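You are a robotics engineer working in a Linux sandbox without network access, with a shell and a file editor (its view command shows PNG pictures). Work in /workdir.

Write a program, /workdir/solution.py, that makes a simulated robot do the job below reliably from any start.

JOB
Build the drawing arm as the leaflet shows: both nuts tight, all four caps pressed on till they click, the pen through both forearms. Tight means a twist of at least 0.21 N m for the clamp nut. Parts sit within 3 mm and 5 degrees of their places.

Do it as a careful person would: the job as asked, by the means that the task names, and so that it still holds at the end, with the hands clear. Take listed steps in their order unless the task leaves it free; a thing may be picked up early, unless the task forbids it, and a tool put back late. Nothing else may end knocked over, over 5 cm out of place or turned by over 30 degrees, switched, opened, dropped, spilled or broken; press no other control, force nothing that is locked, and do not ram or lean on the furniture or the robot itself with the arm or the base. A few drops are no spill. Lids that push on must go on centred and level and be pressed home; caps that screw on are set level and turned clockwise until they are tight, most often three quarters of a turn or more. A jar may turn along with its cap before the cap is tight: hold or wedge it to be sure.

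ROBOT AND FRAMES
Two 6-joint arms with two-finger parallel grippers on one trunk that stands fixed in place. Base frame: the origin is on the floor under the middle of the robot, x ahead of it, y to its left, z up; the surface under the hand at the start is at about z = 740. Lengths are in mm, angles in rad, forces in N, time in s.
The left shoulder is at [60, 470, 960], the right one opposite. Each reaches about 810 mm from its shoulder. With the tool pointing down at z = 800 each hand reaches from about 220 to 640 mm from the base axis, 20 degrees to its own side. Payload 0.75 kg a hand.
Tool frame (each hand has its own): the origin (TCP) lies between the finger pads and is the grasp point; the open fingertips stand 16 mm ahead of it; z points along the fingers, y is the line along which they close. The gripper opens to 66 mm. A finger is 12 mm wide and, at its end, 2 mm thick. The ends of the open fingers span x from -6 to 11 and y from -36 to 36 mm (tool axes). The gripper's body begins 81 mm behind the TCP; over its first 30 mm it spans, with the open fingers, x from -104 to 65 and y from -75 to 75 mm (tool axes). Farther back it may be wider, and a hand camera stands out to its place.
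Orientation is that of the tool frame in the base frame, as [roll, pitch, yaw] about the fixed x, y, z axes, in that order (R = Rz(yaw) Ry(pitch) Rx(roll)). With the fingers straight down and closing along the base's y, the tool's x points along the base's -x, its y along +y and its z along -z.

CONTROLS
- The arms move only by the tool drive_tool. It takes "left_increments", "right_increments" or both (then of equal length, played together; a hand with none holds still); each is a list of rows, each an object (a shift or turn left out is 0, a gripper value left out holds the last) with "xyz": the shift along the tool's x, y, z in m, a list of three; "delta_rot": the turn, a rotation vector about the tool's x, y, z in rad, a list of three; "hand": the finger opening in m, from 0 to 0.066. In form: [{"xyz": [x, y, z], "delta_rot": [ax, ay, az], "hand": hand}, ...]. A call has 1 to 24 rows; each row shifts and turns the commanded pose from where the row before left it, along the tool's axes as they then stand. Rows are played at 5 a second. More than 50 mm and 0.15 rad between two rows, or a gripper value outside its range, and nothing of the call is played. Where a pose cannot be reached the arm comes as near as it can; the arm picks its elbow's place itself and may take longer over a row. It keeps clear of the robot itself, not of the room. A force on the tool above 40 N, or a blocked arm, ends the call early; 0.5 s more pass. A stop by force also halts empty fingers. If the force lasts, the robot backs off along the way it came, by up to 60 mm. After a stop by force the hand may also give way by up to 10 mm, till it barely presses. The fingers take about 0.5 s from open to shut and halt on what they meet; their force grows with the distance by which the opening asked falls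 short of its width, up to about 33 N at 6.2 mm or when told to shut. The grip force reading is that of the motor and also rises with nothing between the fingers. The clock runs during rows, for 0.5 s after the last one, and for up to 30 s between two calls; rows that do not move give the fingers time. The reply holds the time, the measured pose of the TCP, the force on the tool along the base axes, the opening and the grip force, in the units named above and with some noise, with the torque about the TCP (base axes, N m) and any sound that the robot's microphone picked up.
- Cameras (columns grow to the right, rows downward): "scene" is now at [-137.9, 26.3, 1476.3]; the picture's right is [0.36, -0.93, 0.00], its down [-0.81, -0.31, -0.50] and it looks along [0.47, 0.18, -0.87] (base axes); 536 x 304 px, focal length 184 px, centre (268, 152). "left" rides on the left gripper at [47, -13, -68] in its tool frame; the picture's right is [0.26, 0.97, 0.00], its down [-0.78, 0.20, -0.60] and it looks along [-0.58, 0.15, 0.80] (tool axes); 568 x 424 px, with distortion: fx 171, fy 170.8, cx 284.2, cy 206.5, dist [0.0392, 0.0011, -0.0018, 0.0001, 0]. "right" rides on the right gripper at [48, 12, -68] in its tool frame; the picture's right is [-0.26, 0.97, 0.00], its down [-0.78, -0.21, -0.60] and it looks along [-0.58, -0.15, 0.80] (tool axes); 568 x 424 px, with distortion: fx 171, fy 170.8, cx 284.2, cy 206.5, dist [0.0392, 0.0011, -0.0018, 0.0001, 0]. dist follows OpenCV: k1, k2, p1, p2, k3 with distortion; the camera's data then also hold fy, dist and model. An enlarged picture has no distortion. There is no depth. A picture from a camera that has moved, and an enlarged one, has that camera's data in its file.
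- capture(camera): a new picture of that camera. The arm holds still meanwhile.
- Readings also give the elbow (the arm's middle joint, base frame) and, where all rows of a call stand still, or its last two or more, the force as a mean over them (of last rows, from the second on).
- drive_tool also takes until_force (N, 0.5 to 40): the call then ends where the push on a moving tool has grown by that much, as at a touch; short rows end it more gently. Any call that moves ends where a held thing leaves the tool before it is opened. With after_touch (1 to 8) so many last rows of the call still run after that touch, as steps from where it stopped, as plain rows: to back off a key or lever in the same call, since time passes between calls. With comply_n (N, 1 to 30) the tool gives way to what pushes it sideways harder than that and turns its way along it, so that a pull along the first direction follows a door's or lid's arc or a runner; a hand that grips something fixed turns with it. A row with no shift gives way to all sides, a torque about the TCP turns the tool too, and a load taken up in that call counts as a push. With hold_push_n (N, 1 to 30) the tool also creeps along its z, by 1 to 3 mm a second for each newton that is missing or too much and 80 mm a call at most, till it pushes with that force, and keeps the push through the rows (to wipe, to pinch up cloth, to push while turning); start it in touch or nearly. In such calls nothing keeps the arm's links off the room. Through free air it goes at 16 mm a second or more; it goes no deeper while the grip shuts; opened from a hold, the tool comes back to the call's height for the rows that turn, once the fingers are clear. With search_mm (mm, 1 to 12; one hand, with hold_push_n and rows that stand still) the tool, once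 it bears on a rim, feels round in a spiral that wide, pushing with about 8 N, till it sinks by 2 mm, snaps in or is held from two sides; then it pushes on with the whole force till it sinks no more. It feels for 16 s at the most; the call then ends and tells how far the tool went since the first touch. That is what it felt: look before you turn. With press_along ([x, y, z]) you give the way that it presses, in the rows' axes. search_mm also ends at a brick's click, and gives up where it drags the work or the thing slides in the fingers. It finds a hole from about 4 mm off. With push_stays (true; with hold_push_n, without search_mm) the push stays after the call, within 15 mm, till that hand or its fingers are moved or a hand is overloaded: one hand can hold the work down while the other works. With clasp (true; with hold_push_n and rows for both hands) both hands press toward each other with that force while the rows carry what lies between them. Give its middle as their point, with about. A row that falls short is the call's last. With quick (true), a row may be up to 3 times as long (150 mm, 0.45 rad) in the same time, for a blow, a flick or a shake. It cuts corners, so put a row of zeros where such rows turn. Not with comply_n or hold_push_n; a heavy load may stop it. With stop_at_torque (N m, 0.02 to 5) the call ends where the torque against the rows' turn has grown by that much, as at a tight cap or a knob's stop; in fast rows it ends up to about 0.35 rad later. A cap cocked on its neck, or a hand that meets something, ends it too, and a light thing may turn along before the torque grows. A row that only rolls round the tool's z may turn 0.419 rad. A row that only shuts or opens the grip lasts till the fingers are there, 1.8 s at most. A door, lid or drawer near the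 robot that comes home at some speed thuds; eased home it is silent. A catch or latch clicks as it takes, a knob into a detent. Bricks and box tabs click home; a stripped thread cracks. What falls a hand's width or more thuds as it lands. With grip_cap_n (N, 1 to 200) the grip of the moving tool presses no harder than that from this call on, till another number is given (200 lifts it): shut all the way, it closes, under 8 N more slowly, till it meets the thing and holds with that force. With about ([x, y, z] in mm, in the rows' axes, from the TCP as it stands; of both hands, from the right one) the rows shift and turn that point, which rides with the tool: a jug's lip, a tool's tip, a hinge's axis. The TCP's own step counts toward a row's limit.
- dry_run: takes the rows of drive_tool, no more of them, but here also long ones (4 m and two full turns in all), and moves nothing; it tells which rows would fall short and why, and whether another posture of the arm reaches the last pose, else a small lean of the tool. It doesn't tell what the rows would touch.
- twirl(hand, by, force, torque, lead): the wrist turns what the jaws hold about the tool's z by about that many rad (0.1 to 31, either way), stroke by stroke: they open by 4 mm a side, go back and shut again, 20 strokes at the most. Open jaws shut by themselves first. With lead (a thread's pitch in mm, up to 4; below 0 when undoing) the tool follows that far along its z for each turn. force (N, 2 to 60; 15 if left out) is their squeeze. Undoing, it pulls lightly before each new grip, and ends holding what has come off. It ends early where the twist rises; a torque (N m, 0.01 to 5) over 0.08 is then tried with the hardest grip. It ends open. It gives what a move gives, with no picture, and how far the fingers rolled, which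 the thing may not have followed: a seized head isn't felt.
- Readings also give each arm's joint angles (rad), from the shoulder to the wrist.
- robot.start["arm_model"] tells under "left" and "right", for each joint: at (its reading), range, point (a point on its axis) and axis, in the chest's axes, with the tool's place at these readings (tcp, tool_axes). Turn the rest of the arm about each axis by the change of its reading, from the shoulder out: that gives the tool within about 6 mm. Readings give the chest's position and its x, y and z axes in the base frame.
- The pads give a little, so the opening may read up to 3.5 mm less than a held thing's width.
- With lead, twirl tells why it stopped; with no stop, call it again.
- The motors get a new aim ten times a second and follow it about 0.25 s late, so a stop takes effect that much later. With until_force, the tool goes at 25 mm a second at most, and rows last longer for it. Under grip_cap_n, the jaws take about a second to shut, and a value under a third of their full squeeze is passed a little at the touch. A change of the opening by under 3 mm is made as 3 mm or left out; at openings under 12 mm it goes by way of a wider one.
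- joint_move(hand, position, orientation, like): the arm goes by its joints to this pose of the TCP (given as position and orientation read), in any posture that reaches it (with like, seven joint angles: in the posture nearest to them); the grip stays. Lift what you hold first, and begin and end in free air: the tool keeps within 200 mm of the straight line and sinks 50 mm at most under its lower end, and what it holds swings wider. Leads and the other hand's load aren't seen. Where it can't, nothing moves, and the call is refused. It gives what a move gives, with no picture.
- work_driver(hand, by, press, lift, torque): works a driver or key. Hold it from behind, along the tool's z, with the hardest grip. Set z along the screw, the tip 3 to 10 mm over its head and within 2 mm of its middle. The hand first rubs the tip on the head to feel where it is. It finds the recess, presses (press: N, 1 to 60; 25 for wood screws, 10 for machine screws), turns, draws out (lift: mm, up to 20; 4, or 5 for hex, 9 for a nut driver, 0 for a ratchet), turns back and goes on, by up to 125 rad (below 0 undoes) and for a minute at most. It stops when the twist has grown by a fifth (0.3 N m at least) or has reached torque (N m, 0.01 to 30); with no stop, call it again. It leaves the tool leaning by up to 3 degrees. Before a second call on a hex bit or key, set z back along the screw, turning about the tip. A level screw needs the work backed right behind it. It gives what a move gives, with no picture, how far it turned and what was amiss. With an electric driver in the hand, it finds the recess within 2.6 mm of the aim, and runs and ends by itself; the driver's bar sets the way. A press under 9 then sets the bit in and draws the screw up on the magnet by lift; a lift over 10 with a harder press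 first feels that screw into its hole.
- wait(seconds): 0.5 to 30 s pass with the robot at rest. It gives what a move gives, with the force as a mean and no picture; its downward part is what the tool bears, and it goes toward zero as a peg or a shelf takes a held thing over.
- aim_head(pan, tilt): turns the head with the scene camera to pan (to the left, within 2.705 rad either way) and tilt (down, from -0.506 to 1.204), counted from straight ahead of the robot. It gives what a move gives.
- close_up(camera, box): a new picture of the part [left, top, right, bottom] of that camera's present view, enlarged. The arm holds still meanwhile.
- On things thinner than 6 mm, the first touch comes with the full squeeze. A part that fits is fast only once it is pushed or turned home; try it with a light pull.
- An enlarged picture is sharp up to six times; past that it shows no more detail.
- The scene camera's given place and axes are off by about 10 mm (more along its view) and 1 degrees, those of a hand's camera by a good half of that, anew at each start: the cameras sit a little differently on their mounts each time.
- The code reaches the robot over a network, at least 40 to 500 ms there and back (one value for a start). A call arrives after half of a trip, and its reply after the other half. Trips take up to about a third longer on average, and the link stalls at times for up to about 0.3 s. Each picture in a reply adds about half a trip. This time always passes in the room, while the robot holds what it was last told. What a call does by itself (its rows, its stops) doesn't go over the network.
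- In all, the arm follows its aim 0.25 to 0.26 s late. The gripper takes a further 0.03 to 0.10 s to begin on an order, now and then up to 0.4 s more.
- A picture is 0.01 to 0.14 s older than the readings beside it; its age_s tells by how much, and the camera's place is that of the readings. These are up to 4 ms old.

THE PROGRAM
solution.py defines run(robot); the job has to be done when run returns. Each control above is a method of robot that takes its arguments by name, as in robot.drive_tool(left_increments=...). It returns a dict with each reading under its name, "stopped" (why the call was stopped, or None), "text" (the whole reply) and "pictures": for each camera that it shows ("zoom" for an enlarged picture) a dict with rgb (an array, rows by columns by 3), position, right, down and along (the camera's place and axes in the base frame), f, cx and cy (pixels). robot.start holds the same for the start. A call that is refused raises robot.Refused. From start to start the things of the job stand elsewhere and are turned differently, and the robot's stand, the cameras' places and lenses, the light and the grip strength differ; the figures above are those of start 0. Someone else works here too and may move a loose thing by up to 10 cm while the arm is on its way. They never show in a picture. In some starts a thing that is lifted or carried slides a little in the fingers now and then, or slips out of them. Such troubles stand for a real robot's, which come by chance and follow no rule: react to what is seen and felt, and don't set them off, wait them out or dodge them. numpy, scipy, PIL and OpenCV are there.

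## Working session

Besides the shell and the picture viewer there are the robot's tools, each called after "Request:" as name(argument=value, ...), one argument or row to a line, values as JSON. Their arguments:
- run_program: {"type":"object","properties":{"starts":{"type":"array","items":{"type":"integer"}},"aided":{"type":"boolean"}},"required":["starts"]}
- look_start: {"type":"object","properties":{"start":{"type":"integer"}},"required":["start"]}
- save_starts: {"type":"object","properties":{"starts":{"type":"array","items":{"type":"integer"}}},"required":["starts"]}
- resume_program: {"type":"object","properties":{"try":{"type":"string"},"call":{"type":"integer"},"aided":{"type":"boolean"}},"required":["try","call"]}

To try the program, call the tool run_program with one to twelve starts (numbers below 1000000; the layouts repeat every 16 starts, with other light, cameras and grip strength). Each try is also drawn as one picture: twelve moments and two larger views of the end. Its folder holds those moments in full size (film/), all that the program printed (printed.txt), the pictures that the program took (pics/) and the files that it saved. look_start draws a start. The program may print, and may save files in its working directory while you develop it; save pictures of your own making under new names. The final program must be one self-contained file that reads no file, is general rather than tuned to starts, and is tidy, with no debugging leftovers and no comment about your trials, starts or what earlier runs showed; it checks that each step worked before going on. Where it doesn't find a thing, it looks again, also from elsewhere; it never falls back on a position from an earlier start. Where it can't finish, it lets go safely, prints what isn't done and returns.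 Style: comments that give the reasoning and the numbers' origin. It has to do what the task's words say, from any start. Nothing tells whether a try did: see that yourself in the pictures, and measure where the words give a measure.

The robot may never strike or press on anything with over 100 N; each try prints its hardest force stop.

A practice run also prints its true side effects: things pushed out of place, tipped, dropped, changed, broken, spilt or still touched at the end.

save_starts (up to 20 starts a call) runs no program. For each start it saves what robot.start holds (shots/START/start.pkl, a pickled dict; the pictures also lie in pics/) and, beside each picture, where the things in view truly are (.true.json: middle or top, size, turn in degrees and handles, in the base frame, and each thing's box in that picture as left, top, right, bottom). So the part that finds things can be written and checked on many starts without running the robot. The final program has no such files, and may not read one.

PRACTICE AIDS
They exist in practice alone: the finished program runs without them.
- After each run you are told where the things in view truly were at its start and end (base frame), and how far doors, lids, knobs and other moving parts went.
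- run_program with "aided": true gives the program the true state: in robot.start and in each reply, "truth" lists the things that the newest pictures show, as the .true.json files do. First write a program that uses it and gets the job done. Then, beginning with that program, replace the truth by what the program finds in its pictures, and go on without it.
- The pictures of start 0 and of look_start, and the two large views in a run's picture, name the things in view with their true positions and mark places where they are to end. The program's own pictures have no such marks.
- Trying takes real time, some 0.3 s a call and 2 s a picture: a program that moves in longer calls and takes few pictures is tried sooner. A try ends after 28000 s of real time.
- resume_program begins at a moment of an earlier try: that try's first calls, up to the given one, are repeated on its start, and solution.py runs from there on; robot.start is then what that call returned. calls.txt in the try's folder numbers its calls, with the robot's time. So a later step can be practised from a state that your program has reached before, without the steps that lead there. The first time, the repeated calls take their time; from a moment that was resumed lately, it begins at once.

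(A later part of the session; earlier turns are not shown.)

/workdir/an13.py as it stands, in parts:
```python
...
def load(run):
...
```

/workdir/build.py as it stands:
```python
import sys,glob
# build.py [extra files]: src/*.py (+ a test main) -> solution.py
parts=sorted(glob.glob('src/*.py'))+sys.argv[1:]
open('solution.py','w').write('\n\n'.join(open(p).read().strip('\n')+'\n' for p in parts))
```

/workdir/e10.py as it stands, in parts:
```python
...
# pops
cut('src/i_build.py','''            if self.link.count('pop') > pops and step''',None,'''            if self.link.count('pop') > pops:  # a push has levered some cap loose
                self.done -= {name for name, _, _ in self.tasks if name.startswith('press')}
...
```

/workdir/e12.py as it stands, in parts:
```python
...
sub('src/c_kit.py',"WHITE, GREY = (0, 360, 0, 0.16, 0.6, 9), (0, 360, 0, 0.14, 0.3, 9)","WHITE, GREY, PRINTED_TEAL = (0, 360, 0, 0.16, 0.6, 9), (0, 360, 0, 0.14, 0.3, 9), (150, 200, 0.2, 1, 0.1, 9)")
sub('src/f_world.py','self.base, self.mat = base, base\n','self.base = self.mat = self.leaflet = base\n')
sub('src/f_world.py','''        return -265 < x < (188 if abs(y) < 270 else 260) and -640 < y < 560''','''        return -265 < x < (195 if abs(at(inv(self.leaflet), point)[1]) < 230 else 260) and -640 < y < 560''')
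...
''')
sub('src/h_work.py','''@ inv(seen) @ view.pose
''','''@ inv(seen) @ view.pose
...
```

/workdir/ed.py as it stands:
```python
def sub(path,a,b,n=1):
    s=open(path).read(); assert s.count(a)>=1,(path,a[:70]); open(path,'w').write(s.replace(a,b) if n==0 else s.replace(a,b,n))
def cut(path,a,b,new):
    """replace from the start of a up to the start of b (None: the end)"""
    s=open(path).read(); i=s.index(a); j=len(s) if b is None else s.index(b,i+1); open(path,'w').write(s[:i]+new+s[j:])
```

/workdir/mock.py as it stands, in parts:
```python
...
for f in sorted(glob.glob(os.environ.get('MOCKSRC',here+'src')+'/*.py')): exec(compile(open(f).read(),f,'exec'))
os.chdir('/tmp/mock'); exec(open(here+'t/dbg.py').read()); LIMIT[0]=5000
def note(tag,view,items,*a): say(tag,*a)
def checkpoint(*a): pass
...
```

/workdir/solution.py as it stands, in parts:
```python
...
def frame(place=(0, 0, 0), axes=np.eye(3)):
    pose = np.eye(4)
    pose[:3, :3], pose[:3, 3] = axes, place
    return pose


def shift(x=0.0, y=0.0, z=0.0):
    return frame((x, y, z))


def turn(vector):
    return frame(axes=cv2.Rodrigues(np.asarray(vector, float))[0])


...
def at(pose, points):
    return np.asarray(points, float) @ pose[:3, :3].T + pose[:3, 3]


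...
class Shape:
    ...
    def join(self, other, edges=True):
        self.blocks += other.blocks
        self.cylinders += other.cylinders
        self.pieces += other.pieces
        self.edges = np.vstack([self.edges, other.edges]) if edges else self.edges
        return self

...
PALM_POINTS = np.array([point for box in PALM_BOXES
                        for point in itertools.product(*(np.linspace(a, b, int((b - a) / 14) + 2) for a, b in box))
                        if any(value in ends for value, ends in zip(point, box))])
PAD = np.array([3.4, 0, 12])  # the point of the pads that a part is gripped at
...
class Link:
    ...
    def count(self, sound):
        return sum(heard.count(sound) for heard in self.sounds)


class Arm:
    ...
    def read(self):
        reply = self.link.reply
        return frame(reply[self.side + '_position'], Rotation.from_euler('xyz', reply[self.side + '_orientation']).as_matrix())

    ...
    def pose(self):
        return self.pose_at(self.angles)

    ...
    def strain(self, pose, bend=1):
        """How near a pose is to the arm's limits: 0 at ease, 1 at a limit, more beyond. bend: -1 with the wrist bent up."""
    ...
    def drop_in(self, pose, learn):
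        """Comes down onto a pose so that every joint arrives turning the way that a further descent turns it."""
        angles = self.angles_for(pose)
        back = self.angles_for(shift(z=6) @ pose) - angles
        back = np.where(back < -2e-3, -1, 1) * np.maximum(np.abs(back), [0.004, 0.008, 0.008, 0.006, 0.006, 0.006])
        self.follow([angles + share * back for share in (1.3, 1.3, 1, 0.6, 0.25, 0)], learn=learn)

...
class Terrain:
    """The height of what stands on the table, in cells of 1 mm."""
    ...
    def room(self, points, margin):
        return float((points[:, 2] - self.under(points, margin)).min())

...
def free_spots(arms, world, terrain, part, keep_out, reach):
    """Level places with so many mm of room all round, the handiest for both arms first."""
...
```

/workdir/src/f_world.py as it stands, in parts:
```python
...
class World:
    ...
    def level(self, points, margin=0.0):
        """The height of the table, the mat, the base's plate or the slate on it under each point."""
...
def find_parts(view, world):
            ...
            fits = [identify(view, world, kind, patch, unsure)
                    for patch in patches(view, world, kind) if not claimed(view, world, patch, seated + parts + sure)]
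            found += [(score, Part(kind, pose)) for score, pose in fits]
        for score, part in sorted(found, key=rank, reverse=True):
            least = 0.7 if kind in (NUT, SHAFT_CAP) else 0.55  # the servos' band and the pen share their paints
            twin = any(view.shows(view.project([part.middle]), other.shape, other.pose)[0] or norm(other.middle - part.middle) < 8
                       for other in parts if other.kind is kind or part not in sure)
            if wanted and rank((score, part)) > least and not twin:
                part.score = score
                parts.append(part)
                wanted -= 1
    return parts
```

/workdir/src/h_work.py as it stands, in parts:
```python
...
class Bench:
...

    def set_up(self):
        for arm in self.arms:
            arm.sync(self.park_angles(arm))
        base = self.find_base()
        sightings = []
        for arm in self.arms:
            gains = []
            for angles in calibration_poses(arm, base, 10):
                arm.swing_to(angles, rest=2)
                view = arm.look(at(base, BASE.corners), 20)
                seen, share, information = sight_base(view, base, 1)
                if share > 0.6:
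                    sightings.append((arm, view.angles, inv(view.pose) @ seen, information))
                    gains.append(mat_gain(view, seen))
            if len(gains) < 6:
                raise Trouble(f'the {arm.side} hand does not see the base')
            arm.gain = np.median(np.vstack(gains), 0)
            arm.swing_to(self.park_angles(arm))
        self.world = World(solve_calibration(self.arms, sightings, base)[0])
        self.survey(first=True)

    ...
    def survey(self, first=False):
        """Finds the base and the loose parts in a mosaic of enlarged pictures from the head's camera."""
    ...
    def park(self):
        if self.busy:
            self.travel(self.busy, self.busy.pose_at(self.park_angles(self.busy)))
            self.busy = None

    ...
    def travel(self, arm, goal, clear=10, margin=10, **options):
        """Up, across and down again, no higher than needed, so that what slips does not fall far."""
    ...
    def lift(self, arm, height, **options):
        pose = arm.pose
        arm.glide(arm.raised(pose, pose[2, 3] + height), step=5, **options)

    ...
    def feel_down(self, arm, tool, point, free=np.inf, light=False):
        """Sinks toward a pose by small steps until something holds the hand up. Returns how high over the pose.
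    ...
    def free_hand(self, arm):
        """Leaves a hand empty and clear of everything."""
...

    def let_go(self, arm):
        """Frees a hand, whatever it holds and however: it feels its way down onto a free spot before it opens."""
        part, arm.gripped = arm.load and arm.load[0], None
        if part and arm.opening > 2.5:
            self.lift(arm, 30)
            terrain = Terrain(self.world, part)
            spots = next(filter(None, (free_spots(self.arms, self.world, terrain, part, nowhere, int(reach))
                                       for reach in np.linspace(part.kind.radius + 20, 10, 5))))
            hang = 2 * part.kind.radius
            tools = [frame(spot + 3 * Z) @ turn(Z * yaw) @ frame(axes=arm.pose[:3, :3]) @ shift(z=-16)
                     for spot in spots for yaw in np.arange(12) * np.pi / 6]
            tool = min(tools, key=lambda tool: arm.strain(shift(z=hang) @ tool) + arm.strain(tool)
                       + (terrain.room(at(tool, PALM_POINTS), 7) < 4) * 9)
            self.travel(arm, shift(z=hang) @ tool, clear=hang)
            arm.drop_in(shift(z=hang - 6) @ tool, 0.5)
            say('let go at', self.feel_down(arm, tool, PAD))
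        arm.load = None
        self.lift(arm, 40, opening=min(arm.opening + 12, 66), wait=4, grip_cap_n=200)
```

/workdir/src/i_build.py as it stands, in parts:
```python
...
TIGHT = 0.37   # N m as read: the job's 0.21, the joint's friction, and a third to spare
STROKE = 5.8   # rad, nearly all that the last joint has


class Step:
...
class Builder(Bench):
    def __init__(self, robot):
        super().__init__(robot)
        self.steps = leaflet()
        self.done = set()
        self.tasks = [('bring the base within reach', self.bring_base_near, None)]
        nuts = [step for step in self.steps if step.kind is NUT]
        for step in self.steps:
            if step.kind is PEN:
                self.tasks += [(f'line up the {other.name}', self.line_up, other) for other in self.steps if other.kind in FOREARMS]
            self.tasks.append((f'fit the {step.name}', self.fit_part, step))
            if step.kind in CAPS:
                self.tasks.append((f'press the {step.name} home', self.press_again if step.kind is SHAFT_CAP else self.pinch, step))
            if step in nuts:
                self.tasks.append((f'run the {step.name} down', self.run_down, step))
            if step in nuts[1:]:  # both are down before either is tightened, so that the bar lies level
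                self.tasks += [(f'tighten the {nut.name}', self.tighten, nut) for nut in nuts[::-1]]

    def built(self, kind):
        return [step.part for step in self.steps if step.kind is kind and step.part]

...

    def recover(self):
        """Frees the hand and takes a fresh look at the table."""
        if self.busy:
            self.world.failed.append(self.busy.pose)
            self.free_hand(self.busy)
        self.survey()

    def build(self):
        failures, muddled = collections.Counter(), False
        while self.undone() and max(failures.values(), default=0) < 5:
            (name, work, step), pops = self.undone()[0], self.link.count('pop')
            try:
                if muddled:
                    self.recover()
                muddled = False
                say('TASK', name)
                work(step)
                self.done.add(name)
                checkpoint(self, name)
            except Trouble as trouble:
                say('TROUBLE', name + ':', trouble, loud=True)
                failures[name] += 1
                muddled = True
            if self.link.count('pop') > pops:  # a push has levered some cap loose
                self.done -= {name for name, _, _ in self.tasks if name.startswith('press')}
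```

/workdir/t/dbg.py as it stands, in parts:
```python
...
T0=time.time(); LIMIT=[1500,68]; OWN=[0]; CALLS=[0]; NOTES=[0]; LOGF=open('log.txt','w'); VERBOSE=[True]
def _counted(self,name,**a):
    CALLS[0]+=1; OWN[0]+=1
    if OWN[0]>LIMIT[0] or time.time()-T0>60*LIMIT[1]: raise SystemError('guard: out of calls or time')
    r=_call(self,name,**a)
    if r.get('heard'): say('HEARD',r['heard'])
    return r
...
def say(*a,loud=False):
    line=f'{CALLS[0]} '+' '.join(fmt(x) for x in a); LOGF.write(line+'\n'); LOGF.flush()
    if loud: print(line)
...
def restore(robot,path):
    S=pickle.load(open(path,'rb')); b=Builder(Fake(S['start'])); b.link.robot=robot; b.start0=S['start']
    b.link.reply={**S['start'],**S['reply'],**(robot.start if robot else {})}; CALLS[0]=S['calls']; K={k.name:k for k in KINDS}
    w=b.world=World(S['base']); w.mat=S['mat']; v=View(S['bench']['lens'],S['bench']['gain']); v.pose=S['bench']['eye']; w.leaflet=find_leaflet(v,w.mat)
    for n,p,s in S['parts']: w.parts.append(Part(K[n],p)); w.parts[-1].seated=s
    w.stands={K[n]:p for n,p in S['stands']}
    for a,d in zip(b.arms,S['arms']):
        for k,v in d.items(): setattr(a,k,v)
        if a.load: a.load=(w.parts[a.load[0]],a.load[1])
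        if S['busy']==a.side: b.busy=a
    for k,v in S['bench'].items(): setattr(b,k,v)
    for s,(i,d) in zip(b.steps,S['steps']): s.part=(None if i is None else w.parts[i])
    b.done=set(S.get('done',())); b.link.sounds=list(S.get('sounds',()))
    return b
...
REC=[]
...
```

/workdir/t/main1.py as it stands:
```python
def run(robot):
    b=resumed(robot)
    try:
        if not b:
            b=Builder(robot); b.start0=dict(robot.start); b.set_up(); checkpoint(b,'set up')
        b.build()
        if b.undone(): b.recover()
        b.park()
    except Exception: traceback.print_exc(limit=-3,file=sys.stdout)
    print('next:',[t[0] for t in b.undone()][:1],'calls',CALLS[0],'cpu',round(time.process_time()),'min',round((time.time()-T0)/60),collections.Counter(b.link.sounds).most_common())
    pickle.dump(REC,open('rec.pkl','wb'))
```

```bash
cd /workdir && cat > e13.py <<'E'
from ed import *
H,I='src/h_work.py','src/i_build.py'
cut(H,'''    def let_go(self''',None,'''    def let_go(self, arm):
        """Frees a hand, whatever it holds and however: it feels its way down onto a free spot before it opens."""
        if arm.load and arm.opening > 2.5:
            with contextlib.suppress(Trouble):  # failing that, the part is set down where the hand is
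                self.carry_aside(arm)
            tip = at(arm.pose, 16 * Z)
            self.feel_down(arm, shift(z=self.world.level(tip) + 3 - tip[2]) @ arm.pose, PAD)
        arm.load = None
        self.lift(arm, 40, opening=min(arm.opening + 12, 66), wait=4, grip_cap_n=200)

    def carry_aside(self, arm):
        """Takes the held part over a free spot, high enough for it to hang from the fingers by one end."""
        part = arm.load[0]
        self.lift(arm, 30)
        terrain, hang = Terrain(self.world, part), 2 * part.kind.radius
        choices = (free_spots(self.arms, self.world, terrain, part, nowhere, int(reach))
                   for reach in np.linspace(part.kind.radius + 20, 10, 5))
        tools = [frame(spot + 3 * Z) @ turn(Z * yaw) @ frame(axes=arm.pose[:3, :3]) @ shift(z=-16)
                 for spot in next(filter(None, choices), []) for yaw in np.arange(12) * np.pi / 6]
        if tools:
            tool = min(tools, key=lambda tool: arm.strain(shift(z=hang) @ tool) + arm.strain(tool)
                       + (terrain.room(at(tool, PALM_POINTS), 7) < 4) * 9)
            self.travel(arm, shift(z=hang) @ tool, clear=hang)
            arm.drop_in(shift(z=hang - 6) @ tool, 0.5)
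''')
sub(H,'''    def set_up(self):
''','''    def set_up(self, _):
        """Finds the base, calibrates both arms on it, and finds the parts."""
''')
sub(I,'''        self.tasks = [('bring the base within reach', self.bring_base_near, None)]''','''        self.tasks = [('find the kit', self.set_up, None), ('bring the base within reach', self.bring_base_near, None)]''')
sub(I,'''STROKE = 5.8   # rad, nearly all that the last joint has
''','''STROKE = 5.8   # rad, nearly all that the last joint has
MOST_FAILURES, MOST_CALLS = 6, 1900  # of one task, and in all: twice what the job takes without a mishap
''')
cut(I,'''    def recover(self):''',None,'''    def recover(self):
        """Frees the hand and takes a fresh look at the table."""
        if self.busy:
            self.world.failed.append(self.busy.pose)
            self.free_hand(self.busy)
        if 'find the kit' in self.done:
            self.survey()

    def build(self):
        """Works through the tasks in their order. One that fails is tried anew from what the cameras then show."""
        failures, muddled = collections.Counter(), False
        while self.undone() and max(failures.values(), default=0) < MOST_FAILURES and self.link.calls < MOST_CALLS:
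            (name, work, step), pops = self.undone()[0], self.link.count('pop')
            try:
                if muddled:
                    self.recover()
                muddled = False
                say('TASK', name)
                work(step)
                self.done.add(name)
                checkpoint(self, name)
            except (Trouble, ValueError, IndexError) as trouble:  # the latter two where a picture shows nothing to fit
                say('TROUBLE', name + ':', trouble, '' if isinstance(trouble, Trouble) else traceback.format_exc(limit=-3))
                print(f'Could not {name}: {trouble}.')
                failures[name] += 1
                muddled = True
            if self.link.count('pop') > pops:  # a push has levered some cap loose
                self.done -= {name for name, _, _ in self.tasks if name.startswith('press')}

    def withdraw(self):
        """Leaves both hands empty and clear of the work."""
        for _ in range(3):
            with contextlib.suppress(Trouble):
                if self.busy and self.undone():
                    self.free_hand(self.busy)
                self.park()
                return
        print('A hand could not be drawn back.')


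def run(robot):
    builder = Builder(robot)
    try:
        builder.build()
    finally:
        builder.withdraw()
    undone = [name for name, _, _ in builder.undone()]
    print('Not done: ' + '; '.join(undone) + '.' if undone else 'The drawing arm is built.')
''')
sub('src/f_world.py','''                part.score = score
''','')
sub('t/dbg.py',"raise SystemError('guard","raise SystemError('guard")
sub('t/dbg.py',"b.done=set(S.get('done',()));","b.done=set(S.get('done',()))|{'find the kit'};")
open('t/main1.py','w').write('''def run(robot):
    b=Builder(robot); b.start0=dict(robot.start)
    try:
        b.build(); b.withdraw()
    except Exception: traceback.print_exc(limit=-3,file=sys.stdout)
    print('next:',[t[0] for t in b.undone()][:1],'calls',CALLS[0],'cpu',round(time.process_time()),'min',round((time.time()-T0)/60),collections.Counter(b.link.sounds).most_common())
    pickle.dump(REC,open('rec.pkl','wb'))
''')
E
python3 e13.py; cat > final.py <<'E'
# final.py: src/*.py -> solution.py without the say/note/checkpoint statements
import ast,glob,re,sys
head=open('src/head.txt').read()
text=head+'\n'+'\n\n'.join(open(p).read().strip('\n')+'\n' for p in sorted(glob.glob('src/*.py')))
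lines=text.split('\n'); drop=set()
for node in ast.walk(ast.parse(text)):
    if isinstance(node,ast.Expr) and isinstance(node.value,ast.Call) and getattr(node.value.func,'id','') in('say','note','checkpoint'):
        drop|=set(range(node.lineno-1,node.end_lineno))
text='\n'.join(l for i,l in enumerate(lines) if i not in drop)
tree=ast.parse(text)
for f in ast.walk(tree):
    if isinstance(f,ast.FunctionDef):
        st={n.id for n in ast.walk(f) if isinstance(n,ast.Name) and isinstance(n.ctx,ast.Store)}
        ld={n.id for n in ast.walk(f) if isinstance(n,ast.Name) and isinstance(n.ctx,ast.Load)}
        un=[n for n in (st|{a.arg for a in f.args.args})-ld if n not in('_','self')]
        if un: print('unused',f.name,un)
        if len(re.findall(r'\b'+f.name+r'\b',text))==1 and not f.name.startswith('__'): print('never called',f.name)
for n in tree.body:
    if isinstance(n,ast.Assign):
        for t in ast.walk(n):
            if isinstance(t,ast.Name) and isinstance(t.ctx,ast.Store) and len(re.findall(r'\b'+t.id+r'\b',text))==1: print('unused global',t.id)
print('lines',text.count('\n'),'over 130:',sum(len(l)>130 for l in text.split('\n')),re.findall(r'\b(?:say|note|checkpoint|traceback|pickle)\b',text))
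open(sys.argv[1] if len(sys.argv)>1 else 'solution.py','w').write(text)
E
cat > src/head.txt <<'E'
"""Builds the drawing arm from its kit.

Every part is a known solid, so it is found, and later checked, by fitting its edges to enlarged pictures.
The arms' readings are some degrees off; they are calibrated first, with the base as the target. Each part
is then looked at, picked up, measured in the hand together with its seat, and let down by feel. The nuts
are turned until the wrist stalls, and each cap is pressed until it is heard to click. After a mishap the
hand is freed, the table is looked over again, and the same step is tried anew.
"""
E
python3 final.py /tmp/final.py; (timeout 300 python3 mock.py runs/026_start44/ck_$(ls runs/026_start44 | grep -o 'ck_[0-9]*' | cut -c4- | sort -n | head -1).pkl | tail -22 | cut -c1-200)
```

```text
unused nowhere ['margin']
unused take ['before']
unused measure_seat ['share']
unused strain_nut ['before']
unused global KINDS
lines 2477 over 130: 37 []
next [] 746 28
123 
 left servo | 134 move left True 0.71 lean 25.00 [0.0 0.0 20.0] 36 36 | 149 
 right servo | 160 move right True 0.46 lean 10.00 [0.0 0.0 20.0] 56 56 | 174 
 slate | 185 move left True 0.06 lean 5.00 [0.0 0.0 5.5] 66 66 | 197 
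 clamp bar | 208 move right True 0.43 lean 25.00 [0.0 0.0 5.5] 34 34 | 224 
 left nut | 234 move left True 1.09 lean 10.00 [0.0 0.0 8.5] 44 44 | 304 
 right nut | 315 move right True 0.91 lean -5.00 [0.0 0.0 8.5] 44 44 | 410 
 left upper arm | 418 move left True 1.39 lean -15.00 [0.0 0.0 10.5] 34 25 | 434 
 right upper arm | 444 move left False 0.05 lean 0.00 [0.0 0.0 7.0] 34 34 | 462 move right True 1.36 lean -10.00 [0.0 0.0 10.5] 34 29 | 477 
 left shaft cap | 487 move left True 0.25 lean 20.00 [0.0 0.0 6.5] 34 34 | 500 
 right shaft cap | 510 move left True 0.66 lean 30.00 [0.0 0.0 6.5] 34 34 | 526 
 right ring | 537 move right True 0.15 lean 3.94 [0.0 0.0 5.5] 34 34 | 554 
 footed forearm | 564 move left True 0.38 lean 0.04 [0.0 0.0 7.0] 34 34 | 582 
 left ring | 593 move right True 0.89 lean 24.24 [0.0 0.0 5.5] 34 34 | 608 
 plain forearm | 618 move right True 0.39 lean 5.04 [0.0 0.0 7.0] 34 34 | 633 
 left elbow cap | 641 move right True 0.90 lean 24.24 [0.0 0.0 6.5] 31 31 | 656 pinch left [393.9 67.0 818.9] [37.6 41.0 116.5 -46.0 -56.4 -72.7] [2.5 -9.3 -2.6] | 667 
 right elbow cap | 675 move right True 0.40 lean 11.30 [0.0 0.0 6.5] 31 31 | 690 pinch right [398.0 -98.5 818.9] [40.5 38.4 125.2 -21.0 -59.2 98.2] [4.9 8.3 -2.6] | 709 
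 pen | 717 move right True 0.01 lean 5.00 [0.0 0.0 88.0] 27 27 | 
```

```bash
cd /workdir && python3 build.py t/dbg.py t/main1.py && rm -rf src_030 && cp -r src src_030 && python3 -c "import ast;ast.parse(open('solution.py').read())"
```

```text
(no output)
```

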